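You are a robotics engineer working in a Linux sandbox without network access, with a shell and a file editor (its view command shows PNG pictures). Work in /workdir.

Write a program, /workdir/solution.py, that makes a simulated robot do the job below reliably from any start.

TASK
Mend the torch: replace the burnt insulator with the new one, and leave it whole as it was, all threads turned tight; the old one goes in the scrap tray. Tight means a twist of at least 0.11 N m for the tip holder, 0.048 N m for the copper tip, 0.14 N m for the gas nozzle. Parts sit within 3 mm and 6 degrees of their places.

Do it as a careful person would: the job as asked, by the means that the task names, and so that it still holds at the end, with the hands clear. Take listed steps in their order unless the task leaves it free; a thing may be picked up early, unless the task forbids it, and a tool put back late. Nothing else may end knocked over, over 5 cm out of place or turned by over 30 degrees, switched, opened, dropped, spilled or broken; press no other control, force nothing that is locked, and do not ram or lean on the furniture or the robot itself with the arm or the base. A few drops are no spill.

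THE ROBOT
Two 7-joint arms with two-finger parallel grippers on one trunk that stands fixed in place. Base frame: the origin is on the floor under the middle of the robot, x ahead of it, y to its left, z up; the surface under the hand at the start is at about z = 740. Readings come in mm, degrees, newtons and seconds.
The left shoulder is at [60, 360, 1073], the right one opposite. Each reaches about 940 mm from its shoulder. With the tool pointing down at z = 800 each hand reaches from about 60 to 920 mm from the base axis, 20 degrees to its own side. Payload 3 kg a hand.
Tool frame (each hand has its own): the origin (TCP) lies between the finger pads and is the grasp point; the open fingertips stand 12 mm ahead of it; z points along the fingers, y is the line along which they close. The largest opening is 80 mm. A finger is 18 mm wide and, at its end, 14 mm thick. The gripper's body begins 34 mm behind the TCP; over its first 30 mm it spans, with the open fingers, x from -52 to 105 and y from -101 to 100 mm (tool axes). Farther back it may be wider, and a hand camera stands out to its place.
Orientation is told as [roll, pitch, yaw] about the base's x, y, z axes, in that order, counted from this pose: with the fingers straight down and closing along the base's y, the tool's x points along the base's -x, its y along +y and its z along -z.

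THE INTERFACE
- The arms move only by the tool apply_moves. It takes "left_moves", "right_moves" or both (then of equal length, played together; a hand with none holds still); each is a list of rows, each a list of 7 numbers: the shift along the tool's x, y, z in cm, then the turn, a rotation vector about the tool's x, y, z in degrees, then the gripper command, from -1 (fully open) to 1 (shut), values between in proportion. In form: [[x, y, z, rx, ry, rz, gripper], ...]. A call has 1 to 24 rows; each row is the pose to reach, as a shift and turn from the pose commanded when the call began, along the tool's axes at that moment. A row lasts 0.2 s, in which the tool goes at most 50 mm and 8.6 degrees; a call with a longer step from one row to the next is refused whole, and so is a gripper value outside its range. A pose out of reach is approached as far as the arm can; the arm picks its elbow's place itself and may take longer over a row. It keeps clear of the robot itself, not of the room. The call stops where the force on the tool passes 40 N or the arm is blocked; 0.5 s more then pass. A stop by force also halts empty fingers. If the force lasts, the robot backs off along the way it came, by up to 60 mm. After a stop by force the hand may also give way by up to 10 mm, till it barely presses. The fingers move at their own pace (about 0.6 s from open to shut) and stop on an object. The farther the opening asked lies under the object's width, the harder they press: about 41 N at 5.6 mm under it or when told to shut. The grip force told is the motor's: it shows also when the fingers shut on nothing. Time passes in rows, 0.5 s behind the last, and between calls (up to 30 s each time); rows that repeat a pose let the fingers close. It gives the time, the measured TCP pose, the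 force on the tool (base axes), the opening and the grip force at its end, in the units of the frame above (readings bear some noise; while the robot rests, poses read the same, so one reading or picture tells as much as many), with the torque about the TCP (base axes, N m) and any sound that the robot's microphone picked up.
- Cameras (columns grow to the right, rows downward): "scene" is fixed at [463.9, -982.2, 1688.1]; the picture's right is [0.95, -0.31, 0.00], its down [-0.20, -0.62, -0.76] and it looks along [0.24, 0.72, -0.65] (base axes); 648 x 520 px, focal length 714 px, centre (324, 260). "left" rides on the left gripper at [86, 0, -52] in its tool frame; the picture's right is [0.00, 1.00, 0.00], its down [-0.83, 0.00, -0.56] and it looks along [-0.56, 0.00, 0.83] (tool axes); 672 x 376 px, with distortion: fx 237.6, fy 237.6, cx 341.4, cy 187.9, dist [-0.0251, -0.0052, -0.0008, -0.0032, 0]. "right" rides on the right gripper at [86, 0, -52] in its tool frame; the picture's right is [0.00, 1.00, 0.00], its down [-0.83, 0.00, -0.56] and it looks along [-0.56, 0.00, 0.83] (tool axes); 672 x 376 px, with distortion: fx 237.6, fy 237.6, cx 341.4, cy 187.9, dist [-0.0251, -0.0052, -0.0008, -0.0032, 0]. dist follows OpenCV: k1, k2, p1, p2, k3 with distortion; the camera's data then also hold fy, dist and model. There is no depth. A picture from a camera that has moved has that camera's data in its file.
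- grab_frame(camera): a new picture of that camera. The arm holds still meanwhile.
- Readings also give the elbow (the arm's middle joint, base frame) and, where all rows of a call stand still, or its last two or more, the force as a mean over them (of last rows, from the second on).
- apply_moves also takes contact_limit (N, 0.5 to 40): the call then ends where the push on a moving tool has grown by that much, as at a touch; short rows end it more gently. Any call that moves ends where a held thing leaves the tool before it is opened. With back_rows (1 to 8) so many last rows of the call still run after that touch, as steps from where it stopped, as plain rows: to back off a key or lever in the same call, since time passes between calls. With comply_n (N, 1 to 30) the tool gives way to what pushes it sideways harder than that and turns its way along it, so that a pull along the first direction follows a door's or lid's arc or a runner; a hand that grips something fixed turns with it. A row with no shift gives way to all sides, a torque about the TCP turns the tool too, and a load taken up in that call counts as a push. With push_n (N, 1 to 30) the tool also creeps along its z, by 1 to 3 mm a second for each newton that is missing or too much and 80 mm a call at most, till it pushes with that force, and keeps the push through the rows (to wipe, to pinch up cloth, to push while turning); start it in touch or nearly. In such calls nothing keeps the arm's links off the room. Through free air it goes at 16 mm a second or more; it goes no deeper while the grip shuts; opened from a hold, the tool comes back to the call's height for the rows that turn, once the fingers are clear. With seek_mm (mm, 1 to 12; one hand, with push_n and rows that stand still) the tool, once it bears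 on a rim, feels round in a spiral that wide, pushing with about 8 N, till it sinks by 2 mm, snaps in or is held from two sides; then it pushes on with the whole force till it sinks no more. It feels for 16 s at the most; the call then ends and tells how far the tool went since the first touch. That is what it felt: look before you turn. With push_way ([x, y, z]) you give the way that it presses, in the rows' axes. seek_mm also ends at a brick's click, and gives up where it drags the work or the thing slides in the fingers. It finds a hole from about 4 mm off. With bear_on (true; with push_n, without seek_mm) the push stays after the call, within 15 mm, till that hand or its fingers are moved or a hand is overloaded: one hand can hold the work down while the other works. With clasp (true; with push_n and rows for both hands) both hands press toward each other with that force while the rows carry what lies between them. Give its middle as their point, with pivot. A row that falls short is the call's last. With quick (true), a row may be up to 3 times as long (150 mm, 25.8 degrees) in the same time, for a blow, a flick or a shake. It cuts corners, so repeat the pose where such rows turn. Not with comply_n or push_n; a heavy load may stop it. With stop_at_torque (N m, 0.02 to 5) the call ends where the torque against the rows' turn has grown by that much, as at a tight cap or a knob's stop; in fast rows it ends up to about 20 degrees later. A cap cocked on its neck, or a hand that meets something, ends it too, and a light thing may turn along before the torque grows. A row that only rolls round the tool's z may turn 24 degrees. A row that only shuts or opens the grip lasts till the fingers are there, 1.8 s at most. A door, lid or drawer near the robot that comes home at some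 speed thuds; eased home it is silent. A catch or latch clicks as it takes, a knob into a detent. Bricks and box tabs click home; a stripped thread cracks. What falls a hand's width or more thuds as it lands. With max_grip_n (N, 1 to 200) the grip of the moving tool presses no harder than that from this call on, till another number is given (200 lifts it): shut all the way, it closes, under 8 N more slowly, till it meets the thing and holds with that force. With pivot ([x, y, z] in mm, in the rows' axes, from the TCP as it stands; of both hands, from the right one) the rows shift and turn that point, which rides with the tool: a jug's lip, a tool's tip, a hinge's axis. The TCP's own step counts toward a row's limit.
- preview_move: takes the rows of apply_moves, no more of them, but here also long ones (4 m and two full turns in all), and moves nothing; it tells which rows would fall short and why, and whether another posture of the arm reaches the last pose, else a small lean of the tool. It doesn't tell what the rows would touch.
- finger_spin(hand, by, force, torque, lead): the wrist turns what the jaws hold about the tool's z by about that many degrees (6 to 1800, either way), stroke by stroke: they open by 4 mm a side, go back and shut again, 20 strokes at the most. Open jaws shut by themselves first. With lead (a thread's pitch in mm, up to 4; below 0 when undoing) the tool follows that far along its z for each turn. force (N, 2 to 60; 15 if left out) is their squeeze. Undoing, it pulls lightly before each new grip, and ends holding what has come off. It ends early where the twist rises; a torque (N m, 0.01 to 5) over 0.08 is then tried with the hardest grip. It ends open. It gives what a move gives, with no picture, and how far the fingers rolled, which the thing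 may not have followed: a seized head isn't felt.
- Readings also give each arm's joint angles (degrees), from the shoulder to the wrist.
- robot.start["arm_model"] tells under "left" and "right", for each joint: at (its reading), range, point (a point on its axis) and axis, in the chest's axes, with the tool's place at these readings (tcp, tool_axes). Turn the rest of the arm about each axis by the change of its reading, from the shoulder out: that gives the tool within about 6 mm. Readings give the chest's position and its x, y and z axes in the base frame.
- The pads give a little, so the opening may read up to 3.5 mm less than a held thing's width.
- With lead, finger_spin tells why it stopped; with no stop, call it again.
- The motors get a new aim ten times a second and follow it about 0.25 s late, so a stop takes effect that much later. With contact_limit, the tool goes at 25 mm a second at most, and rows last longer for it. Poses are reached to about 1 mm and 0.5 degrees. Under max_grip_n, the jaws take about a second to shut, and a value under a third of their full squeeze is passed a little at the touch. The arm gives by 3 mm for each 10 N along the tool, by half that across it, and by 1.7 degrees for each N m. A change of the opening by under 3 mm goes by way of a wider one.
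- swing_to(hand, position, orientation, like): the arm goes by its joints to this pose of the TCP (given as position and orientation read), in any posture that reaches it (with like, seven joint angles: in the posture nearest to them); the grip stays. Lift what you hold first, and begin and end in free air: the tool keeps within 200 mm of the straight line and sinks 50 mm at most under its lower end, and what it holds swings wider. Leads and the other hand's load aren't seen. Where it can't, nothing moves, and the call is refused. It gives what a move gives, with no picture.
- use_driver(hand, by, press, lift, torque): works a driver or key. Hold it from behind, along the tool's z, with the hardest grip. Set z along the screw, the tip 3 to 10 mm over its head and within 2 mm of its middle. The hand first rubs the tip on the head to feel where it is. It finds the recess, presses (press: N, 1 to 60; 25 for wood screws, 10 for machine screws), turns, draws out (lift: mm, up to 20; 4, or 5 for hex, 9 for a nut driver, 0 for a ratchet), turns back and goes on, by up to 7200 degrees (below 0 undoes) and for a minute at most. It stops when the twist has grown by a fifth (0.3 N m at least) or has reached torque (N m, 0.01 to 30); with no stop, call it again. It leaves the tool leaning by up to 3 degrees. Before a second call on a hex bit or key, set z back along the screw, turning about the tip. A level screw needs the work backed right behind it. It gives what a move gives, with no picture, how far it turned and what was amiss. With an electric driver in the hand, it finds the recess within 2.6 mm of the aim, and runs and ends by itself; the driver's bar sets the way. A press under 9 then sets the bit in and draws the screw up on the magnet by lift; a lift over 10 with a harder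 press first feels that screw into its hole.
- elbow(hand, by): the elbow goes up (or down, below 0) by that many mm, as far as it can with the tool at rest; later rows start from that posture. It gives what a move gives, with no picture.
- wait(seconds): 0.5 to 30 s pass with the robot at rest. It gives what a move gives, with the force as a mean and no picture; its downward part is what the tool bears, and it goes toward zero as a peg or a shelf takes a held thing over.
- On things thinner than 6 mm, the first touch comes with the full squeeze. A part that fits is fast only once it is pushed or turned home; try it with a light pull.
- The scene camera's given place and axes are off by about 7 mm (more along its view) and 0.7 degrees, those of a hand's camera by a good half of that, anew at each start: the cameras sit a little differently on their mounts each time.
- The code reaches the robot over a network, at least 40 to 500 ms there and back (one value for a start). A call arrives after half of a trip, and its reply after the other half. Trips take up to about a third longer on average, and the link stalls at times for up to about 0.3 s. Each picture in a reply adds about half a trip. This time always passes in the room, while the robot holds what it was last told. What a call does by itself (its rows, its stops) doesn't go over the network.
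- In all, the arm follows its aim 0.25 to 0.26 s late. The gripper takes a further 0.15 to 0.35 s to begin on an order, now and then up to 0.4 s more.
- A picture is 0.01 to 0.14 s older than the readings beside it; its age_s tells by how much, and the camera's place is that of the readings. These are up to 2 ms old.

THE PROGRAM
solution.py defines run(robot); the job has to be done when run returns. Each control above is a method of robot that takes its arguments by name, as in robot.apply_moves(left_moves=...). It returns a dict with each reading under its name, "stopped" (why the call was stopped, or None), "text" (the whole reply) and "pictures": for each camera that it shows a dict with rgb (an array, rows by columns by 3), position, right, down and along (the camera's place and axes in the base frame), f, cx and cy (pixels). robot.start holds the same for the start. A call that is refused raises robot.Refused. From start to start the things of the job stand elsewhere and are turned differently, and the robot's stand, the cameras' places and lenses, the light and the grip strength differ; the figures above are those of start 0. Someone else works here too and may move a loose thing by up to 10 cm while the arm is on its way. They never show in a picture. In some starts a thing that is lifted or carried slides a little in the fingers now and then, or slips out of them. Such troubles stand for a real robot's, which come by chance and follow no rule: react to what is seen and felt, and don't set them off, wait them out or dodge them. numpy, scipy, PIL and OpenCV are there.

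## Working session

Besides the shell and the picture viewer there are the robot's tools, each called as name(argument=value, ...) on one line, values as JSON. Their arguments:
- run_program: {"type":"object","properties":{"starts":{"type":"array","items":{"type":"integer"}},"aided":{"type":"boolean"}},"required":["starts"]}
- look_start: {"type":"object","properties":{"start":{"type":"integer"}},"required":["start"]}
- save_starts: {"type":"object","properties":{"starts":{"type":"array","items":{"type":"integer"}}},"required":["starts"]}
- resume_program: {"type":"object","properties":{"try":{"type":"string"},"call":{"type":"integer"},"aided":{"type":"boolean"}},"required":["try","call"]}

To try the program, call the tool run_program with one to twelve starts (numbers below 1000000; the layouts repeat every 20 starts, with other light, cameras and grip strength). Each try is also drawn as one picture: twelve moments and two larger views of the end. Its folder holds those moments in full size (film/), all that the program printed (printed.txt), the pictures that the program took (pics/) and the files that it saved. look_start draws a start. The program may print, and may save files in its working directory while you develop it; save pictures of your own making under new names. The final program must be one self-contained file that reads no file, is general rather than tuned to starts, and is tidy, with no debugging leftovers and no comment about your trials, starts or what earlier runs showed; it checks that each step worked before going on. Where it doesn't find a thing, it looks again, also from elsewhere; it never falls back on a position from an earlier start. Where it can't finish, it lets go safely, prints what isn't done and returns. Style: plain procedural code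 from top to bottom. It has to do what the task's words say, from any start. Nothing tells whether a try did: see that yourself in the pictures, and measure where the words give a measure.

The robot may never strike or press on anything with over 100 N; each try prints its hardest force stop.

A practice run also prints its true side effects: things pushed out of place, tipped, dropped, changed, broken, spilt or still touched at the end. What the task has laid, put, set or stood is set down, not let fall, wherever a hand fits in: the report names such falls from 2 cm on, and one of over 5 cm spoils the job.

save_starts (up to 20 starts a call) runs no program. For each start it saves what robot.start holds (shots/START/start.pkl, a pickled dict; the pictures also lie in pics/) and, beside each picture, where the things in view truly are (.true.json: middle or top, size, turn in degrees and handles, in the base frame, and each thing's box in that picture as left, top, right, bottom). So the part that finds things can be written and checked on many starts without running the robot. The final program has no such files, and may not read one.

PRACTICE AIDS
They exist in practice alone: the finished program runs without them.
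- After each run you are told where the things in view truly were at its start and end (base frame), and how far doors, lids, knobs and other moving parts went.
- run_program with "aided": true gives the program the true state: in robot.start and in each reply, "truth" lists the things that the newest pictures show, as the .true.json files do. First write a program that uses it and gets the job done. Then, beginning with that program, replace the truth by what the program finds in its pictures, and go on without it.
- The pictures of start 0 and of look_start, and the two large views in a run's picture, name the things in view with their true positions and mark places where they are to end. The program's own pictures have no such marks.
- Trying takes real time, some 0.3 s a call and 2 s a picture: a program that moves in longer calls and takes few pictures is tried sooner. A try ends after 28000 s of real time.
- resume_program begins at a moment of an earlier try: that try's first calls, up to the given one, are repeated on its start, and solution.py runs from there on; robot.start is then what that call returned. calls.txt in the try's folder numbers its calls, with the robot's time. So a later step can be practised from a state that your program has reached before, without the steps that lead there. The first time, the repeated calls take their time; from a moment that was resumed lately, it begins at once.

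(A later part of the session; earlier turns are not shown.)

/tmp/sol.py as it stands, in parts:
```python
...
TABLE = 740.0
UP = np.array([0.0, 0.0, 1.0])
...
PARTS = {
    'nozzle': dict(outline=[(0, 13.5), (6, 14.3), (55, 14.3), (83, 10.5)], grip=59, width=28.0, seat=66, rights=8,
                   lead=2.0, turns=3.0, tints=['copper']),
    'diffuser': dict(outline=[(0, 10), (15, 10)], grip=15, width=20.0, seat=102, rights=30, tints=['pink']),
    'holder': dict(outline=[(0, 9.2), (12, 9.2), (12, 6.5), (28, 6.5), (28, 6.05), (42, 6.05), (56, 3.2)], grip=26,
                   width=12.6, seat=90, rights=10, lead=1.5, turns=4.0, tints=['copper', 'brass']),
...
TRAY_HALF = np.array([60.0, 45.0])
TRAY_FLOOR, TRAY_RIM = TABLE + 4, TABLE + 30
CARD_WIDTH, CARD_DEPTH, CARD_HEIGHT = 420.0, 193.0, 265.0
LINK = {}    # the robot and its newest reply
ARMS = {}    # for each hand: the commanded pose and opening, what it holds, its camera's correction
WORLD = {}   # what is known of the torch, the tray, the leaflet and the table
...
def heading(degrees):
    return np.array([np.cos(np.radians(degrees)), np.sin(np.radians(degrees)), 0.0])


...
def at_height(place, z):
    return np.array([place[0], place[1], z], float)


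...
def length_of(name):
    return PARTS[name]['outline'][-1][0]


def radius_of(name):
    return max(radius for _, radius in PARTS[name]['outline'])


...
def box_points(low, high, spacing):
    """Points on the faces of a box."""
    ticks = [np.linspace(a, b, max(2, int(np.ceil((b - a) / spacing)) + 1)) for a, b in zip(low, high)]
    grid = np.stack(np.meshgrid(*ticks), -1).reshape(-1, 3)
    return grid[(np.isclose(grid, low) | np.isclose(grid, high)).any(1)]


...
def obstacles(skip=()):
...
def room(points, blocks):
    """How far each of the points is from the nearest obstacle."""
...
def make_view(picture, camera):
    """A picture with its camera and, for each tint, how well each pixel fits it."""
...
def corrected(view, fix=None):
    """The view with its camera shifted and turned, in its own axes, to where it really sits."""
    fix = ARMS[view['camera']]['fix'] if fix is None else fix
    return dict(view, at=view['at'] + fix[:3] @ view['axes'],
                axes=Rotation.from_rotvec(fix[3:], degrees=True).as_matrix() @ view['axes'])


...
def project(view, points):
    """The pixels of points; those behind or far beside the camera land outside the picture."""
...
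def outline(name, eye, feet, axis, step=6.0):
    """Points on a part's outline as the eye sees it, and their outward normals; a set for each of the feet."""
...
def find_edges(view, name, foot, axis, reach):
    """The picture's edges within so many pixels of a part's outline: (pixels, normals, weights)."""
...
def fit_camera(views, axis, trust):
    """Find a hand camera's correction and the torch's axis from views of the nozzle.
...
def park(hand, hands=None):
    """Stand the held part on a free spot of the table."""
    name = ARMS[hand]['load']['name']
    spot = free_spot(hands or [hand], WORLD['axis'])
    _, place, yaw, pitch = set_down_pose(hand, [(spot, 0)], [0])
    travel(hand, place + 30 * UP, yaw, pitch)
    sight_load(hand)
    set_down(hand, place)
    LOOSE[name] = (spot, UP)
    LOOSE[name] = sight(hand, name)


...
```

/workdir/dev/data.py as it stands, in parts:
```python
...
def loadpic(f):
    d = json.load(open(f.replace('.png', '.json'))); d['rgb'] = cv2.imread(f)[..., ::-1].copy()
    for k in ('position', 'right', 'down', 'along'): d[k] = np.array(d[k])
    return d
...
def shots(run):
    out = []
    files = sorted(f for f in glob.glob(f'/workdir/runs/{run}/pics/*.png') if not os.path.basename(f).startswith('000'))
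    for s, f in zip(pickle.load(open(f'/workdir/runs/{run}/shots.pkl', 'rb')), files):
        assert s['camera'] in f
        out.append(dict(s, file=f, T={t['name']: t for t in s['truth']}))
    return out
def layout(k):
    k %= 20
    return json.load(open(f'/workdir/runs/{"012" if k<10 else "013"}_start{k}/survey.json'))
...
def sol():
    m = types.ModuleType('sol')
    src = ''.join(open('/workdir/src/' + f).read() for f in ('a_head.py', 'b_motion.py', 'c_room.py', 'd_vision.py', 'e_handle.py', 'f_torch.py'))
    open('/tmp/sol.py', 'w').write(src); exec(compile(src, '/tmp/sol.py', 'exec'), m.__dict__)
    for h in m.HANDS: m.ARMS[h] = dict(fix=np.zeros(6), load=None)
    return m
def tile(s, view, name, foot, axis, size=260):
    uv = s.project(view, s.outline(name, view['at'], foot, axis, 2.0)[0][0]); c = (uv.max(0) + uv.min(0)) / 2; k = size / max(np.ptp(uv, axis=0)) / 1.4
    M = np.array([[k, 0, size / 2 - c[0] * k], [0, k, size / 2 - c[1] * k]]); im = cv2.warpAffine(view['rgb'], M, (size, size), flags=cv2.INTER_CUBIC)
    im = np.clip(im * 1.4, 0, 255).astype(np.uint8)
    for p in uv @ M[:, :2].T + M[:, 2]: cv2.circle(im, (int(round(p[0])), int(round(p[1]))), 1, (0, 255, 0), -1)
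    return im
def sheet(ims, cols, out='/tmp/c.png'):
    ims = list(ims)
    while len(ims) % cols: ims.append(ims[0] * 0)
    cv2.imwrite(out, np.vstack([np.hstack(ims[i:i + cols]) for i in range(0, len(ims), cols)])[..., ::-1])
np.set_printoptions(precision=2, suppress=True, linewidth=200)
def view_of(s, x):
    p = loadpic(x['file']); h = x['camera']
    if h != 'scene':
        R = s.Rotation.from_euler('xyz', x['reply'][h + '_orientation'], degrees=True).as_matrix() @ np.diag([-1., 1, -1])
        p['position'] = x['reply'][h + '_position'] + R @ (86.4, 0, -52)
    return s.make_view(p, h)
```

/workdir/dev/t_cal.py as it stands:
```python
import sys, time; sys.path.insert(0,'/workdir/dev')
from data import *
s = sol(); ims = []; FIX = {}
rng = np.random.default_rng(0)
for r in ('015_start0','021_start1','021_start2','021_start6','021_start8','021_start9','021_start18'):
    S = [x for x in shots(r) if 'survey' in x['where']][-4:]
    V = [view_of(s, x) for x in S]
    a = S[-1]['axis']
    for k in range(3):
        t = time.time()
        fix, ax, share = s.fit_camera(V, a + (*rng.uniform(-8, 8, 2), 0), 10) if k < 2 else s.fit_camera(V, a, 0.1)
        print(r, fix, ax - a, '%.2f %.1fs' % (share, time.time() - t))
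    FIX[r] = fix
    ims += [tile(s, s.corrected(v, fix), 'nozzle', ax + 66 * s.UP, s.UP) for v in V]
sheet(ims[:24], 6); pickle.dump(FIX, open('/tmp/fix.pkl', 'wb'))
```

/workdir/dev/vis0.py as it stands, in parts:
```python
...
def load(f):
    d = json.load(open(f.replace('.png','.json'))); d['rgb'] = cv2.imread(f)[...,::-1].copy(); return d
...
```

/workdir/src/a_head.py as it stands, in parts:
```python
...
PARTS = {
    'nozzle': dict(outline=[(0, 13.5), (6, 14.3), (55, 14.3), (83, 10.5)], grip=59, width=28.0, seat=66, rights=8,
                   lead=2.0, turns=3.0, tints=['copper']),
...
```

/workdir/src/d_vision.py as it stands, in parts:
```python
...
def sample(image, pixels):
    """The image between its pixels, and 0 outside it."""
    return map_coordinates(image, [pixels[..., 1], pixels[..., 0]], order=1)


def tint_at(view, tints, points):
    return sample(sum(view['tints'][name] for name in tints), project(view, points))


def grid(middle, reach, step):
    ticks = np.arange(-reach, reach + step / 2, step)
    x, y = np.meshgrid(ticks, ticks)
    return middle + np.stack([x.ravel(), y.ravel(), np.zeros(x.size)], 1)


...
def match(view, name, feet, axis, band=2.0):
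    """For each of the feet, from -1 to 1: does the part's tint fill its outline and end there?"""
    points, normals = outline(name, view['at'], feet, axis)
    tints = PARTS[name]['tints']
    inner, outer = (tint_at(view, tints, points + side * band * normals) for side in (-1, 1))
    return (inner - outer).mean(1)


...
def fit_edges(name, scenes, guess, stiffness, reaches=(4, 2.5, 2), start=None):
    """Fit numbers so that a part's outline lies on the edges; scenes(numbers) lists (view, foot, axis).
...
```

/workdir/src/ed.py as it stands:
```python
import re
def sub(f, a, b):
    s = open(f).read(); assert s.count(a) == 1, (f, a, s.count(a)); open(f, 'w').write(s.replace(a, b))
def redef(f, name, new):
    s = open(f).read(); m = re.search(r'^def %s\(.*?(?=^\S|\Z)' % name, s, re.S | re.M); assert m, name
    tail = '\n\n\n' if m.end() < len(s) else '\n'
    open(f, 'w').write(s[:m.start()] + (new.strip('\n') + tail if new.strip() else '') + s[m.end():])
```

```bash
cd /workdir; cat > dev/t_dims.py <<'E'
import sys, time; sys.path.insert(0,'/workdir/dev')
from data import *
from scipy.optimize import least_squares
s = sol(); UP = s.UP
RUNS = ('015_start0','021_start1','021_start2','021_start6','021_start8','021_start9','021_start18')
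D = []
for r in RUNS:
    A = shots(r); S = [x for x in A if 'survey' in x['where']][-4:]
    V = [s.make_view(loadpic(x['file']), x['camera']) for x in S]
    a = A[-1]['axis']
    fix, ax, share = s.fit_camera(V, a, 10)
    print(r, a, fix, ax - a, share)
    D.append((V, a, np.r_[fix, (ax-a)[:2]]))
def setdims(p):
    s.PARTS['nozzle']['outline'] = [(0 + p[0], 13.5 + p[1]), (6 + p[0], 14.3 + p[2]), (54 + p[3], 14.3 + p[2]), (82 + p[4], 10.5 + p[5])]
p = np.array([-0.5,0,0,0.1,0.5,0.]); F = np.array([d[2] for d in D])
for it in range(3):
    setdims(p)
    E = [[s.find_edges(s.corrected(v, f[:6]), 'nozzle', a + (*f[6:], 66), UP, 2.0) for v in V] for (V, a, _), f in zip(D, F)]
    def res(x):
        setdims(x[:6]); out = []
        for (V, a, _), f, e in zip(D, x[6:].reshape(-1, 8), E):
            for v, (px, nn, w) in zip(V, e):
                c = s.corrected(v, f[:6]); q = s.project(c, s.outline('nozzle', c['at'], a + (*f[6:], 66), UP, 2.0)[0][0])
                if len(q) != len(px): q = px + 5 * nn
                out.append(0.67*np.arctan(((q - px) * nn).sum(1)/0.67) * w)
            out.append(f[:6] * np.array([0.2] * 3 + [2.0] * 3)*0.7)
        return np.concatenate(out)
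    r = least_squares(res, np.r_[p, F.ravel()], max_nfev=15)
    p, F = r.x[:6], r.x[6:].reshape(-1, 8)
    print(p, r.cost)
print(F); print(F.mean(0), F.std(0))
E
python dev/t_dims.py
```

```text
015_start0 [ 760.1 -100.2  740. ] [ 1.17 -1.5  -3.51  0.48 -0.39  0.2 ] [-0.56 -0.52  0.  ] 0.9038461538461539
021_start1 [ 810.12 -100.16  740.  ] [-0.92 -0.66 -1.52  0.27  0.36 -0.84] [-0.62 -1.    0.  ] 0.9057692307692308
021_start2 [760.09 -99.79 740.  ] [ 2.15  2.16  6.47  0.88 -0.02  0.15] [-0.47  0.1   0.  ] 0.9115384615384615
021_start6 [710.04   0.05 740.  ] [0.88 0.75 1.41 0.77 0.05 0.04] [-0.46 -0.93  0.  ] 0.9538461538461539
021_start8 [ 759.98 -100.13  740.  ] [ 1.69 -3.05 -6.28  0.83 -0.18  0.48] [0.55 0.76 0.  ] 0.9115384615384615
021_start9 [759.85   0.05 740.  ] [ 4.02 -0.24  1.36  0.89 -0.34  0.3 ] [ 0.32 -0.96  0.  ] 0.9288461538461539
021_start18 [660.09  49.83 740.  ] [ 3.09 -1.22  5.55  0.72 -0.28 -0.21] [0.14 0.15 0.  ] 0.9307692307692308
[-0.87  0.34  0.07  0.12  0.34  0.11] 200.7048721899639
[-0.88  0.35  0.07  0.12  0.34  0.11] 194.14363076944886
[-0.88  0.35  0.07  0.12  0.34  0.11] 193.36907225299248
[[ 1.14 -1.49 -3.73  0.29 -0.4   0.22 -0.56 -0.54]
 [-0.9  -0.75 -1.58  0.14  0.35 -0.79 -0.69 -0.86]
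 [ 2.13  2.09  6.37  0.7  -0.03  0.19 -0.49  0.1 ]
 [ 0.86  0.71  1.31  0.59  0.03  0.04 -0.47 -0.92]
 [ 1.67 -3.08 -6.44  0.64 -0.19  0.49  0.52  0.78]
 [ 3.99 -0.31  1.26  0.72 -0.35  0.31  0.31 -0.94]
 [ 3.07 -1.23  5.46  0.52 -0.3  -0.18  0.15  0.2 ]]
[ 1.71 -0.58  0.38  0.51 -0.13  0.04 -0.17 -0.31] [1.47 1.53 4.32 0.2  0.24 0.39 0.45 0.62]
```

```bash
cd /workdir/src; python - <<'E'
from ed import *
sub('a_head.py',"outline=[(0, 13.5), (6, 14.3), (55, 14.3), (83, 10.5)]","outline=[(0, 14.0), (6, 14.3), (54.5, 14.3), (82.5, 10.6)]")
E
cd ..; python dev/t_cal.py | tail -3; python - <<'E'
import sys; sys.path.insert(0,'dev')
from data import *
s=sol(); FIX=pickle.load(open('/tmp/fix.pkl','rb'))
ims=[]
for r in ('021_start2','021_start8'):
  for x in shots(r):
    if x['where'].startswith('sight_load'):
        v=s.corrected(s.make_view(loadpic(x['file']),x['camera']),FIX[r]); h=x['camera']; L=x['arm']['load']
        R = s.Rotation.from_euler('xyz', x['reply'][h + '_orientation'], degrees=True).as_matrix() @ np.diag([-1., 1, -1])
        t=tile(s,v,L['name'],x['reply'][h+'_position']+R@L['foot'],R@L['axis'],300); cv2.putText(t,x['where'][11:],(2,12),0,0.45,(255,255,0)); ims.append(t)
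print(len(ims)); sheet(ims,6)
E
```

```text
021_start18 [ 3.15  0.15  5.26  0.19 -0.33 -0.23] [ 0.41 -0.19  0.  ] 0.91 1.2s
021_start18 [ 3.12  0.19  5.27  0.18 -0.34 -0.22] [ 0.42 -0.2   0.  ] 0.91 1.3s
021_start18 [ 2.96  0.2   5.23  0.16 -0.38 -0.12] [ 0.28 -0.14  0.  ] 0.90 1.1s
0Traceback (most recent call last):
  File "<stdin>", line 11, in <module>
  File "/workdir/dev/data.py", line 33, in sheet
    cv2.imwrite(out, np.vstack([np.hstack(ims[i:i + cols]) for i in range(0, len(ims), cols)])[..., ::-1])
                     ~~~~~~~~~^^^^^^^^^^^^^^^^^^^^^^^^^^^^^^^^^^^^^^^^^^^^^^^^^^^^^^^^^^^^^^^^
    return _nx.concatenate(arrs, 0, dtype=dtype, casting=casting)
           ~~~~~~~~~~~~~~~^^^^^^^^^^^^^^^^^^^^^^^^^^^^^^^^^^^^^^^
ValueError: need at least one array to concatenate
```

View /tmp/c.png

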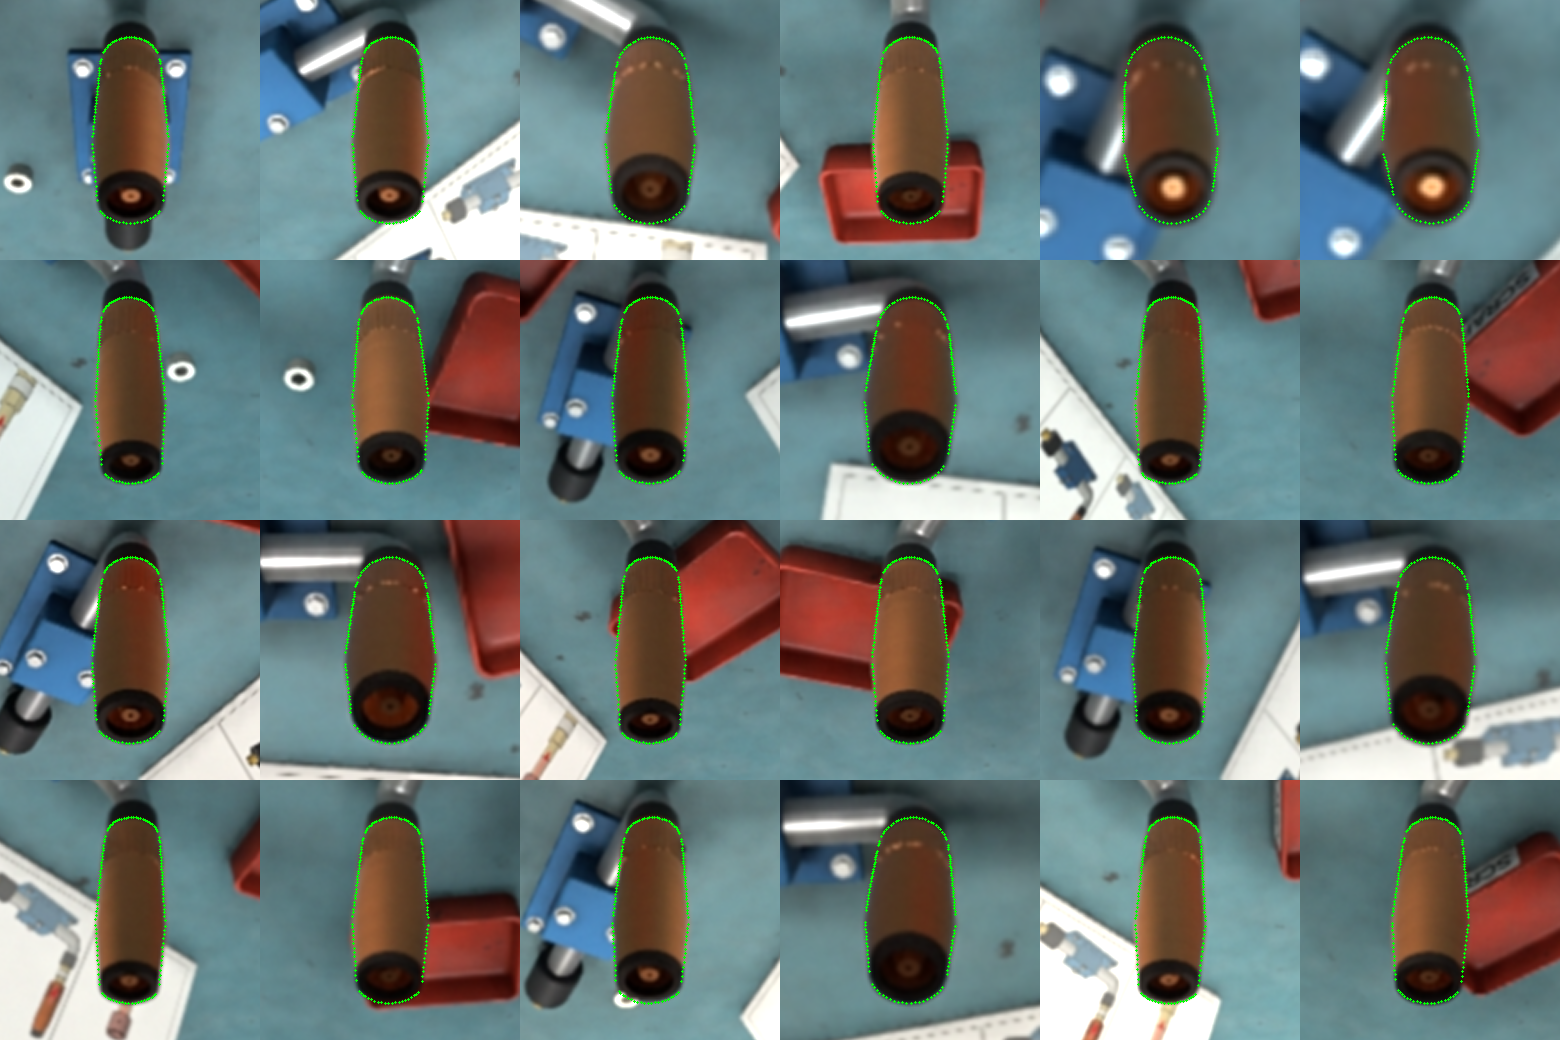

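```bash
cd /workdir/src; python - <<'E'
from ed import *
redef('d_vision.py','corrected','''
def corrected(view, fix):
    """The view with its camera shifted and turned in its own axes, and then shifted over the table."""
    return dict(view, at=view['at'] + fix[:3] @ view['axes'] + (*fix[6:], 0),
                axes=Rotation.from_rotvec(fix[3:6], degrees=True).as_matrix() @ view['axes'])
''')
redef('d_vision.py','fit_camera','''
def fit_camera(views):
    """The correction that puts the nozzle on the torch's axis in all these views, and how well it does so."""
    foot = WORLD['axis'] + PARTS['nozzle']['seat'] * UP
    middle = length_of('nozzle') / 2 * UP
    ticks = np.arange(-25, 26, 1.0)
    seen = []
    for view in views:
        feet = (foot + ticks[:, None, None] * view['axes'][0] + ticks[:, None] * view['axes'][1]).reshape(-1, 3)
        seen.append(project(view, feet[np.argmax(match(view, 'nozzle', feet, UP))] + middle))
    stiffness = np.array([0.2] * 3 + [2.0] * 3 + [0.1] * 2)
    rough = least_squares(lambda fix: np.concatenate(
        [project(corrected(view, fix), foot + middle) - pixel for view, pixel in zip(views, seen)]
        + [fix * stiffness * 2]), np.zeros(8), loss='soft_l1', f_scale=2.0).x
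    return fit_edges('nozzle', lambda fix: [(corrected(view, fix), foot, UP) for view in views],
                     np.zeros(8), stiffness, (6, 4, 2.5, 2), rough)
''')
E
cd ..; cat > dev/t_cal.py <<'E'
import sys, time; sys.path.insert(0,'/workdir/dev')
from data import *
s = sol(); FIX = {}
for r in RUNS:
    A = shots(r); S = [x for x in A if 'survey' in x['where']][-4:]
    V = [s.make_view(loadpic(x['file']), x['camera']) for x in S]
    s.WORLD['axis'] = A[-1]['axis']; t = time.time()
    FIX[r], share = s.fit_camera(V)
    print(r, FIX[r], '%.2f %.1fs' % (share, time.time() - t))
pickle.dump(FIX, open('/tmp/fix.pkl', 'wb'))
E
python - <<'E'
import re
s=open('/workdir/dev/data.py').read()
s=s[:s.index('def view_of')]+'''RUNS = ('015_start0','021_start1','021_start2','021_start6','021_start8','021_start9','021_start18')
def pose_of(s, x):
    h = x['camera']
    return np.array(x['reply'][h + '_position']), s.Rotation.from_euler('xyz', x['reply'][h + '_orientation'], degrees=True).as_matrix() @ np.diag([-1., 1, -1])
'''
open('/workdir/dev/data.py','w').write(s)
E
python dev/t_cal.py; python - <<'E'
import sys; sys.path.insert(0,'dev')
from data import *
s=sol(); FIX=pickle.load(open('/tmp/fix.pkl','rb'))
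ims=[]
for r in ('021_start2','021_start8'):
  for x in shots(r):
    if 'sight_load' in x['where']:
        v=s.corrected(s.make_view(loadpic(x['file']),x['camera']),FIX[r]); L=x['arm']['load']
        p,R=pose_of(s,x)
        t=tile(s,v,L['name'],p+R@L['foot'],R@L['axis'],300); cv2.putText(t,x['where'][17:],(2,12),0,0.45,(255,255,0)); ims.append(t)
print(len(ims)); sheet(ims,6)
E
```

```text
015_start0 [ 1.07 -1.56 -3.64  0.36 -0.42  0.23  0.57  0.53] 0.91 1.1s
021_start1 [-0.92 -0.42 -1.4   0.09  0.34 -0.72  0.73  0.9 ] 0.93 1.1s
021_start2 [ 2.22  2.23  6.39  0.71  0.    0.18  0.47 -0.09] 0.94 1.4s
021_start6 [0.85 1.04 1.38 0.54 0.03 0.02 0.45 0.94] 0.95 1.1s
021_start8 [ 1.83 -2.86 -6.48  0.63 -0.14  0.47 -0.55 -0.76] 0.92 1.2s
021_start9 [ 4.01 -0.05  1.36  0.71 -0.34  0.28 -0.33  0.97] 0.93 1.2s
021_start18 [ 3.18 -0.99  5.58  0.51 -0.25 -0.2  -0.13 -0.16] 0.94 1.1s
22
```

View /tmp/c.png

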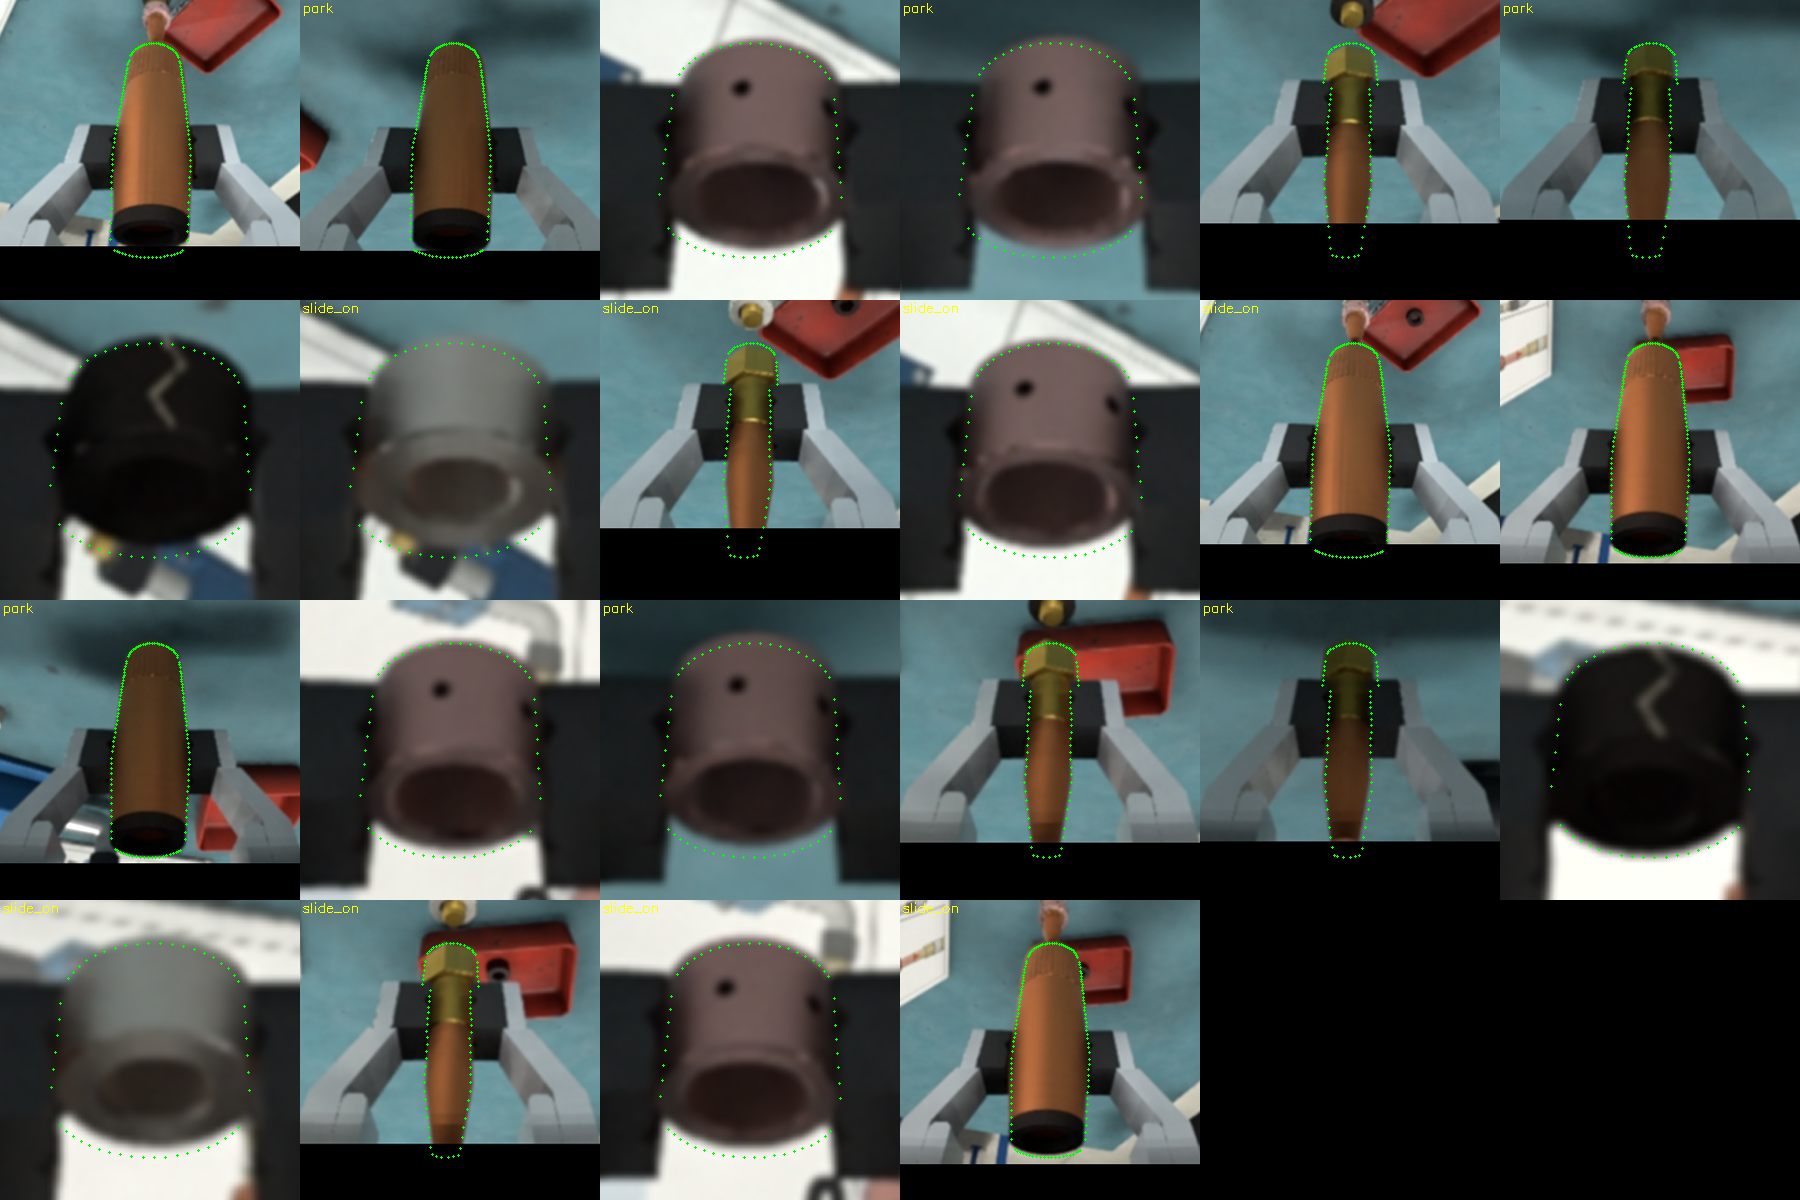

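```bash
cd /workdir; python - <<'E'
import pickle, numpy as np
for k in range(20):
    s=pickle.load(open(f'shots/{k}/start.pkl','rb'))
    print(k, s['left_position'], s['left_orientation'], s['right_position'], s['right_orientation'], s['left_opening'], s['chest position'], s['pictures']['left']['f'], s['pictures']['left']['rgb'].shape)
print(s.keys())
E
grep -h "" runs/021_start3/log.txt | head -20
```

```text
0 [509.7, 103.6, 1076.9] [0.0, 0.0, 0.0] [482.5, -314.9, 1169.9] [0.0, 0.0, 0.0] 79.9 [-0.1, -0.0, 1072.9] 237.6 (376, 672, 3)
1 [520.5, 123.0, 1145.1] [0.0, 0.0, 0.0] [485.1, -226.3, 1119.2] [0.0, 0.0, 0.0] 79.8 [0.0, -0.1, 1073.1] 237.6 (376, 672, 3)
2 [513.1, 152.2, 1149.0] [0.0, 0.0, 0.0] [511.7, -370.1, 1148.3] [0.0, 0.0, 0.0] 80.0 [-0.2, 0.0, 1072.9] 237.6 (376, 672, 3)
3 [595.5, 137.2, 1171.1] [0.0, 0.0, 0.0] [617.2, -292.6, 1142.1] [0.0, 0.0, 0.0] 80.2 [-0.2, 0.0, 1073.1] 237.6 (376, 672, 3)
4 [569.7, 199.3, 1074.8] [0.0, 0.0, 0.0] [565.4, -346.3, 1104.7] [0.0, 0.0, 0.0] 79.6 [0.0, -0.0, 1072.9] 237.6 (376, 672, 3)
5 [605.9, 298.6, 1069.1] [0.0, 0.0, 0.0] [564.5, -287.5, 1113.4] [0.0, 0.0, 0.0] 80.0 [0.0, -0.0, 1073.0] 237.6 (376, 672, 3)
6 [517.5, 160.7, 1116.2] [0.0, 0.0, 0.0] [555.9, -323.0, 1137.1] [0.0, 0.0, 0.0] 79.5 [0.0, 0.0, 1073.1] 237.6 (376, 672, 3)
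7 [563.4, 301.0, 1125.1] [0.0, 0.0, 0.0] [514.3, -126.1, 1082.4] [0.0, 0.0, 0.0] 80.3 [-0.1, 0.2, 1072.9] 237.6 (376, 672, 3)
8 [608.6, 164.7, 1099.8] [0.0, 0.0, 0.0] [561.9, -319.6, 1135.9] [0.0, 0.0, 0.0] 80.0 [0.1, -0.0, 1072.9] 237.6 (376, 672, 3)
9 [660.1, 208.3, 1145.8] [0.0, 0.0, 0.0] [497.3, -296.5, 1105.0] [0.0, 0.0, 0.0] 79.7 [0.0, 0.0, 1073.2] 237.6 (376, 672, 3)
10 [529.1, 122.9, 1158.1] [0.0, 0.0, 0.0] [527.5, -303.3, 1121.3] [0.0, 0.0, 0.0] 80.2 [-0.2, -0.1, 1073.1] 237.6 (376, 672, 3)
11 [660.8, 208.2, 1170.6] [0.0, 0.0, 0.0] [531.5, -344.6, 1071.0] [0.0, 0.0, 0.0] 80.0 [-0.0, 0.0, 1073.1] 237.6 (376, 672, 3)
12 [562.5, 245.5, 1147.8] [0.0, 0.0, 0.0] [551.5, -112.1, 1077.0] [0.0, 0.0, 0.0] 79.9 [-0.0, -0.0, 1073.0] 237.6 (376, 672, 3)
13 [546.1, 114.8, 1073.6] [0.0, 0.0, 0.0] [616.3, -312.7, 1096.3] [0.0, 0.0, 0.0] 80.0 [0.1, 0.0, 1072.8] 237.6 (376, 672, 3)
14 [491.2, 256.8, 1085.6] [0.0, 0.0, 0.0] [572.9, -128.3, 1123.1] [0.0, 0.0, 0.0] 80.1 [-0.1, 0.1, 1072.8] 237.6 (376, 672, 3)
15 [631.6, 179.9, 1169.3] [0.0, 0.0, 0.0] [508.7, -358.2, 1145.4] [0.0, 0.0, 0.0] 80.0 [0.1, 0.0, 1073.1] 237.6 (376, 672, 3)
16 [579.3, 160.9, 1089.5] [0.0, 0.0, 0.0] [557.7, -363.9, 1100.9] [0.0, 0.0, 0.0] 80.1 [0.0, 0.2, 1072.9] 237.6 (376, 672, 3)
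17 [557.2, 191.5, 1077.4] [0.0, 0.0, 0.0] [456.1, -301.4, 1094.1] [0.0, 0.0, 0.0] 79.9 [-0.1, 0.0, 1073.0] 237.6 (376, 672, 3)
18 [488.5, 202.2, 1074.8] [0.0, 0.0, 0.0] [505.8, -247.4, 1113.7] [0.0, 0.0, 0.0] 80.0 [-0.1, 0.0, 1072.9] 237.6 (376, 672, 3)
19 [436.7, 270.3, 1100.3] [0.0, 0.0, 0.0] [636.0, -272.7, 1085.3] [0.0, 0.0, 0.0] 80.0 [-0.0, 0.0, 1073.1] 237.6 (376, 672, 3)
dict_keys(['stopped', 'text', 'time', 'left_position', 'left_orientation', 'left_ft_force', 'left_wrist_torque', 'left_opening', 'left_finger_force', 'left_joint angles', 'left_elbow', 'right_position', 'right_orientation', 'right_ft_force', 'right_wrist_torque', 'right_opening', 'right_finger_force', 'right_joint angles', 'right_elbow', 'chest position', 'chest axes', 'pictures', 'arm_model'])
  1 2 l rest<survey [420.9, 382.0, 1099.3] [-0.1, -0.1, -0.1] F[-0.1, 0.0, 0.6] T-0.02 op80.2/0  
  2 4 r rest<survey [419.5, -382.0, 1098.6] [0.1, -0.1, 0.0] F[0.6, 0.4, -0.6] T0.00 op79.9/0  
  3 PIC left shoot<survey | nins [864, 39, 746] y17 t0; gnoz [810, -100, 847] y-90 t0
  4 PIC right shoot<survey | nins [864, 39, 746] y17 t0; gnoz [810, -100, 847] y-90 t0
  5 PIC scene shoot<survey | nins [864, 39, 746] y17 t0; gnoz [810, -100, 847] y-90 t0
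  6 8 r survey [679.9, -99.8, 1039.8] [-0.1, 0.1, 0.0] F[0.6, -0.7, 0.1] T-0.01 op79.9/0  
  7 PIC right shoot<survey | nins [864, 39, 746] y17 t0; gnoz [810, -100, 847] y-90 t0; stra [702, -58, 755] y-94 t0
```

```bash
cd /workdir/src; python - <<'E'
from ed import *
redef('d_vision.py','take_picture','''
def take_picture(hand):
    LINK['reply'] = LINK['robot'].grab_frame(camera=hand)
    return make_view(LINK['reply']['pictures'][hand], hand)


def look(hand):
    return corrected(take_picture(hand), ARMS[hand]['fix'])
''')
s=open('d_vision.py').read()
s+='''

# ---------------------------------------------------------------- finding things

def table_grid(step):
    x, y = np.meshgrid(np.arange(250.0, 1100.0, step), np.arange(-550.0, 550.0, step), indexing='ij')
    return np.stack([x, y, np.full(x.shape, TABLE)], -1)


def tinted(view, tints, points, pixels=4):
    """Which of the points are seen within a few pixels of these tints."""
    image = sum(view['tints'][name] for name in tints)
    return sample(cv2.dilate(image, np.ones((2 * pixels + 1,) * 2)), project(view, points)) > 0.5


def find_torch(views):
    """The foot of the torch's axis, where the nozzle stands in two views, and the bearing of its blue mount."""
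    lift = PARTS['nozzle']['seat'] * UP
    spots = table_grid(3).reshape(-1, 3)
    spots = spots[sum(tinted(view, ['copper'], spots + lift + 40 * UP, 2) for view in views) >= 2]
    if not len(spots):
        return None
    scores = np.sort([match(view, 'nozzle', spots + lift, UP, 8.0) for view in views], axis=0)[-2:].mean(0)
    axis = spots[np.argmax(scores)]
    yaws = np.arange(-180, 180, 2)
    plate = box_points((38, -33, 12), (143, 33, 12), 8)
    blue = [np.mean([tint_at(view, ['blue'], axis + plate @ Rotation.from_euler('z', -yaw, degrees=True).as_matrix())
                     for view in views]) for yaw in yaws]
    LINK['dbg'] = scores.max(), max(blue)
    return (axis, yaws[np.argmax(blue)]) if scores.max() > 0.3 and max(blue) > 0.2 else None


def tray_match(view, middles, yaw, band):
    """For each of the middles, from -1 to 1: does red fill the tray's outline and end there?"""
    scores = []
    for quarter in range(4):
        outward, along = heading(yaw + 90 * quarter), heading(yaw + 90 * quarter + 90)
        depth, half = TRAY_HALF[quarter % 2], TRAY_HALF[1 - quarter % 2]
        wall = middles + depth * outward
        behind = (view['at'] - wall) @ outward < 0
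        edge = (wall + np.outer(behind, (TRAY_RIM - TABLE) * UP))[:, None] + np.outer(np.linspace(10 - half, half - 10, 8), along)
        scores.append(tint_at(view, ['red'], edge - band * outward) - tint_at(view, ['red'], edge + band * outward))
    return np.mean(scores, axis=(0, 2))


def find_tray(view):
    """The middle and the yaw of the red tray, or None."""
    spots = table_grid(5)
    red = (tint_at(view, ['red'], spots + 15 * UP) > 0.5).astype(np.float32)
    middle = spots.reshape(-1, 3)[np.argmax(cv2.GaussianBlur(red, (0, 0), 8))]
    yaw = 0.0
    for reach, step, turns, band in ((32, 4, range(0, 180, 6), 7.0), (5, 1, range(-5, 6), 2.5)):
        middles = grid(middle, reach, step)
        scores = np.array([tray_match(view, middles, yaw + turn, band) for turn in turns])
        turn, index = np.unravel_index(np.argmax(scores), scores.shape)
        middle, yaw = middles[index], yaw + turns[turn]
    LINK['dbg'] = scores.max()
    return (middle, yaw) if scores.max() > 0.5 else None


def find_card(views):
    """The leaflet's front foot: a white edge of its width with bare table before it and at both ends."""
    step, best = 6, (0.0, None, None)
    width, flank = int(CARD_WIDTH / step), 9
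    window, ends = np.ones((1, width)) / width, np.zeros((1, width + 2 * flank + 4))
    ends[0, :flank] = ends[0, -flank:] = 0.5 / flank
    ahead, aside = np.meshgrid(np.arange(450.0, 1250.0, 4), np.arange(-900.0, 900.0, step), indexing='ij')
    for yaw in np.arange(-45, 46, 1.5):
        feet = TABLE * UP + ahead[..., None] * heading(yaw) + aside[..., None] * heading(yaw + 90)
        edge = bare = 0.0
        for view in views:
            pixels = project(view, feet)
            table, white = sample(view['tints']['table'], pixels), sample(view['tints']['white'], pixels)
            edge = np.maximum(edge, np.roll(table, 3, 0) * np.roll(white, -3, 0) + np.roll(table, 1, 0) * np.roll(white, -1, 0))
            bare = np.maximum(bare, np.roll(table, -4, 0))
        scores = cv2.filter2D(edge / 2, -1, window) * (0.5 + cv2.filter2D(bare, -1, ends)) / 1.5
        if scores.max() > best[0]:
            best = (scores.max(), feet.reshape(-1, 3)[np.argmax(scores)], yaw)
    LINK['dbg'] = best[0]
    return best[1:] if best[0] > 0.45 else None


def find_table(views):
    """Spots with bare table all round them."""
    spots = table_grid(10)
    bare = np.max([tint_at(view, ['table'], spots) for view in views], axis=0) > 0.6
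    return spots[cv2.erode(bare.astype(np.uint8), np.ones((11, 11)), borderValue=0) > 0]


def find_part(view, name, near, reach):
    """The foot of a part that stands on the table within reach of a place, or None."""
    feet = grid(near, reach, 2.0)
    feet = feet[tinted(view, PARTS[name]['tints'], feet + length_of(name) / 2 * UP)]
    feet = feet[room(feet + 6 * UP, obstacles(skip=[name])) > radius_of(name) - 5]
    if not len(feet):
        return None
    scores = match(view, name, feet, UP)
    foot = feet[np.argmax(scores)]
    LINK['dbg'] = scores.max(), 0
    if scores.max() < 0.2:
        return None
    shift, share = fit_edges(name, lambda shift: [(view, foot + (*shift, 0), UP)], np.zeros(2), 0.3)
    LINK['dbg'] = scores.max(), share
    return foot + (*shift, 0)
'''
open('d_vision.py','w').write(s)
E
cd ..; cat > dev/t_survey.py <<'E'
import sys, time; sys.path.insert(0,'/workdir/dev')
from data import *
s = sol(); UP = s.UP
for k in range(20):
    r=f'/workdir/runs/{"012" if k<10 else "013"}_start{k}/pics/'; T=layout(k)['T']
    fs=[f for f in sorted(glob.glob(r+'*.png')) if 'scene' not in f and '000' not in f]
    V=[s.make_view(loadpic(f),'left' if 'left' in f else 'right') for f in fs]
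    t=time.time(); tor=s.find_torch([V[1],V[2]]); d=s.LINK.get('dbg'); out=f'{k:2d} torch '
    out+=str((tor[0][:2]-T['gas nozzle']['centre'][:2], int(tor[1])) if tor else None)+' %.2f %.2f'%d
    c=s.find_card([V[1],V[2]]); L=T['leaflet']; yaw=L['yaw']+90; foot=s.at_height(L['centre'],740)-s.heading(yaw)*96.5
    out+=' | card '+(str(np.array([(c[0]-foot)@s.heading(yaw),(c[0]-foot)@s.heading(yaw+90),c[1]-yaw]).round()) if c else 'None')+' %.2f'%s.LINK['dbg']
    out+=' | tray'
    for v in V[1:5]:
        tr=s.find_tray(v); out+=' '+(str(np.r_[tr[0][:2]-T['scrap tray']['centre'][:2],(tr[1]-T['scrap tray']['yaw']+90)%180-90].round()) if tr else 'None')+'%.2f'%s.LINK['dbg']
    print(out,'%.1fs'%(time.time()-t))
E
python dev/t_survey.py
```

```text
 0 torch (array([-3., -3.]), -94) 0.88 0.68 | card [ -0. -13.  -2.] 0.67 | tray None0.40 None0.49 None0.49 None0.50 2.1s
 1 torch (array([-14.,   0.]), -90) 0.89 0.68 | card [-3. -2.  0.] 0.83 | tray None0.43 [-3.  0.  0.]0.65 [0. 1. 1.]0.66 [-2.  1.  0.]0.73 2.4s
 2 torch (array([-3.,  0.]), -96) 0.81 0.67 | card [-1. -4.  0.] 0.80 | tray None0.48 [-3. -1. -2.]0.63 [-6. -1. -1.]0.97 [-6. -3.  0.]0.96 2.3s
 3 torch (array([7., 3.]), -92) 0.68 0.68 | card [213. 420.   4.] 0.72 | tray None0.39 [ 2. -1.  1.]0.67 [ 3. -2. -1.]0.86 [ 3. -1.  0.]0.78 2.4s
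 4 torch (array([-10.,   1.]), -92) 0.90 0.70 | card [-1. -6.  0.] 0.82 | tray None0.44 [-7. -2.  0.]0.69 [-5. -2.  2.]0.71 [-5. -1.  0.]0.74 2.4s
 5 torch (array([-6., -1.]), -94) 0.91 0.69 | card [-3.  9. -2.] 0.73 | tray None0.46 None0.49 [-1. -8.  0.]0.64 [ 0. -5.  1.]0.64 2.5s
 6 torch (array([-4., -1.]), -94) 0.82 0.70 | card [-2.  4.  0.] 0.83 | tray None0.39 [ 2. -1. -1.]0.67 [-5. -2.  0.]0.66 [-6. -2.  0.]0.74 2.4s
 7 torch (array([-7.,  0.]), -92) 0.92 0.73 | card [ 4. 16. -0.] 0.80 | tray [-2.  1. -1.]0.66 [ 1.  3. -1.]0.51 [ 2.  3. -1.]0.77 [3. 6. 0.]0.73 2.5s
 8 torch (array([ 3., -9.]), -92) 0.83 0.70 | card [-2. -1. -0.] 0.80 | tray [ 11. -18.  -1.]0.65 [ 0. -7.  0.]0.68 [ 2. -5.  0.]0.54 [ 2. -4.  0.]0.70 2.2s
 9 torch (array([ 0., -4.]), -96) 0.85 0.68 | card [-5. -8.  0.] 0.84 | tray None0.46 None0.50 [-2. -6.  0.]0.76 [-3. -7.  0.]0.88 2.4s
10 torch (array([-8.,  1.]), -92) 0.84 0.69 | card [-10.   1.   0.] 0.79 | tray None0.45 None0.46 None0.48 [ 4. -1. -1.]0.69 2.4s
11 torch (array([-3.,  1.]), -96) 0.84 0.69 | card [-6.  5. -2.] 0.89 | tray None0.45 None0.48 None0.50 [-9. -1.  2.]0.71 2.3s
12 torch (array([-6., -3.]), -94) 0.77 0.71 | card [-9.  3. -0.] 0.92 | tray None0.47 [-8.  2. -1.]0.73 [-6.  3.  0.]1.00 [-5.  5. -1.]0.94 2.2s
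13 torch (array([-4., -3.]), -92) 0.91 0.69 | card [12.  2.  0.] 0.78 | tray [-6. -4.  0.]0.71 [ 0. -3. -1.]0.72 [-5. -3.  0.]0.89 [-5. -8. -1.]0.90 2.2s
14 torch (array([-5.,  3.]), -90) 0.90 0.72 | card [ 9.  9. -0.] 0.92 | tray None0.44 [ 2.  6. -1.]0.68 [3. 7. 1.]0.73 [ 5. 10.  0.]0.74 2.1s
15 torch (array([-3.,  3.]), -94) 0.73 0.67 | card [-5.  4.  2.] 0.64 | tray None0.40 None0.35 None0.32 None0.33 2.4s
16 torch (array([2., 0.]), -94) 0.84 0.70 | card [ 3. -7.  1.] 0.73 | tray [-2.  9. -3.]0.59 None0.42 None0.39 None0.48 2.4s
17 torch (array([-8.,  0.]), -94) 0.87 0.68 | card [ 0.  6. -1.] 0.92 | tray None0.47 None0.44 [-1. -4. -1.]0.74 [-1. -1. -1.]0.60 2.3s
18 torch (array([ 4., -6.]), -96) 0.89 0.72 | card [4. 1. 0.] 0.89 | tray None0.49 [ 0. -8.  0.]0.88 [-1. -9. -1.]0.69 [-1. -6.  1.]0.69 2.2s
19 torch (array([-7., -6.]), -92) 0.91 0.72 | card [ 2. -3. -1.] 0.91 | tray [2. 7. 0.]0.53 [ 4. -2. -1.]0.72 [-1. -1. -1.]0.99 [ 1. -2. -1.]0.98 2.4s
```

```bash
cd /workdir/src; python - <<'E'
from ed import *
redef('d_vision.py','match','''
def contrast(view, tints, points, normals, band):
    """For each outline, from -1 to 1: do the tints fill it and end there?"""
    pixels = project(view, points)
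    across = project(view, points + band * normals) - pixels
    across *= np.maximum(1, 1.5 / (np.linalg.norm(across, axis=-1, keepdims=True) + 1e-6))
    image = sum(view['tints'][name] for name in tints)
    return (sample(image, pixels - across) - sample(image, pixels + across)).mean(1)


def match(view, name, feet, axis, band=2.0):
    return contrast(view, PARTS[name]['tints'], *outline(name, view['at'], feet, axis), band)
''')
redef('d_vision.py','tray_match','''
def tray_outline(eye, middles, yaw):
    """Like a part's outline: the foot of the walls that face the eye, and the rim of the others."""
    points, normals = [], []
    for quarter in range(4):
        outward, along = heading(yaw + 90 * quarter), heading(yaw + 90 * quarter + 90)
        depth, half = TRAY_HALF[quarter % 2], TRAY_HALF[1 - quarter % 2]
        wall = middles + depth * outward
        wall[(eye - wall) @ outward < 0, 2] = TRAY_RIM
        points += [wall + offset * along for offset in np.linspace(10 - half, half - 10, 8)]
        normals += [outward] * 8
    return np.stack(points, 1), np.array(normals)
''')
sub('d_vision.py',"tray_match(view, middles, yaw + turn, band) for turn in turns])","contrast(view, ['red', 'pink'], *tray_outline(view['at'], middles, yaw + turn), band)\n                           for turn in turns])")
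E
cd ..; python dev/t_survey.py | cut -d'|' -f3
```

```text
 tray None0.50 [ 1. -7.  0.]0.73 [ 2. -6.  0.]0.59 [ 2. -4.  0.]0.71 2.0s
 tray [ -5. -11.   1.]0.76 [1. 0. 0.]0.75 [2. 0. 0.]0.82 [ 1.  2. -1.]0.80 2.1s
 tray [ 1. -2.  0.]0.85 [-4. -1. -1.]0.95 [-6. -1.  0.]0.98 [-6. -2. -1.]0.97 2.0s
 tray None0.48 [ 5. -1.  0.]0.80 [ 3. -2.  0.]0.97 [ 5. -1.  1.]0.94 2.1s
 tray [ 2. -7.  0.]0.89 [-1.  0. -1.]0.89 [-2.  0.  0.]0.89 [0. 0. 0.]0.89 2.1s
 tray [ 2. -7.  0.]0.87 [-2. -7.  1.]0.65 [ 0. -7.  1.]0.71 [ 1. -2.  0.]0.80 2.0s
 tray [0. 0. 2.]0.64 [-1. -2.  0.]0.90 [-1. -1.  1.]0.86 [-2. -1.  0.]0.91 2.2s
 tray [ 2.  8. -1.]0.90 [4. 1. 0.]0.78 [ 3.  3. -1.]0.93 [ 3.  4. -1.]0.95 2.7s
 tray [ 13. -22.   0.]0.75 [ 5. -4.  0.]0.84 [ 6. -3.  0.]0.78 [ 4. -2.  0.]0.81 2.5s
 tray [ 3. -6.  2.]0.84 [-2. -7.  0.]0.86 [-3. -6.  0.]0.95 [-2. -7. -1.]0.97 2.4s
 tray [-12.   4.  -2.]0.55 [ 5.  1. -1.]0.75 [ 2.  1. -1.]0.69 [ 2. -1.  0.]0.92 2.7s
 tray [ 2.  2. -1.]0.80 [-5.  0.  0.]0.83 [-5. -1.  0.]0.84 [-5. -1.  0.]0.89 2.4s
 tray None0.48 [-4.  3. -1.]0.95 [-6.  3. -1.]0.99 [-5.  5. -1.]0.98 2.3s
 tray [-4. -8.  0.]0.91 [ 1. -1.  0.]0.69 [-4.  0. -2.]0.55 [-4. -6.  0.]0.57 2.3s
 tray [ 5. 12.  2.]0.73 [6. 6. 0.]0.79 [5. 7. 0.]0.81 [ 6. 10.  0.]0.80 2.2s
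 tray [-14.  17.  -4.]0.64 None0.38 None0.38 None0.36 2.4s
 tray [ 3.  5. -3.]0.74 [4. 0. 3.]0.62 [ 6. -6. -3.]0.50 [ 1. -1. -1.]0.53 2.2s
 tray [-1. -4.  0.]0.74 [ 3. -2. -1.]0.74 [ 1. -1.  0.]0.90 [ 1. -1.  0.]0.91 2.2s
 tray [ 7. -4.  1.]0.67 [ 0. -8.  0.]0.94 [-1. -9. -1.]0.70 [-1. -6.  1.]0.66 2.3s
 tray [-1.  6.  0.]0.92 [ 3. -3. -1.]0.95 [-1. -1. -1.]0.98 [ 1. -1.  0.]0.99 2.3s
```

```bash
cd /workdir; python - <<'E'
import sys; sys.path.insert(0,'dev')
from data import *
s=sol(); ims=[]
for k in (15,16,13,0):
    r=f'/workdir/runs/{"012" if k<10 else "013"}_start{k}/pics/'; T=layout(k)['T']
    fs=[f for f in sorted(glob.glob(r+'*.png')) if 'scene' not in f and '000' not in f]
    v=s.make_view(loadpic(fs[3]),'right'); c=s.project(v,np.array(T['scrap tray']['centre']))
    def crop(im): return cv2.resize(cv2.getRectSubPix(im.astype(np.float32),(130,130),tuple(map(float,c))),None,fx=3,fy=3,interpolation=cv2.INTER_NEAREST).clip(0,255).astype(np.uint8)
    t=v['tints']; ims+=[crop(v['rgb']*1.4),crop(np.dstack([t['red'],t['copper'],t['pink']])*255)]
sheet(ims,4)
E
```

```text
(no output)
```

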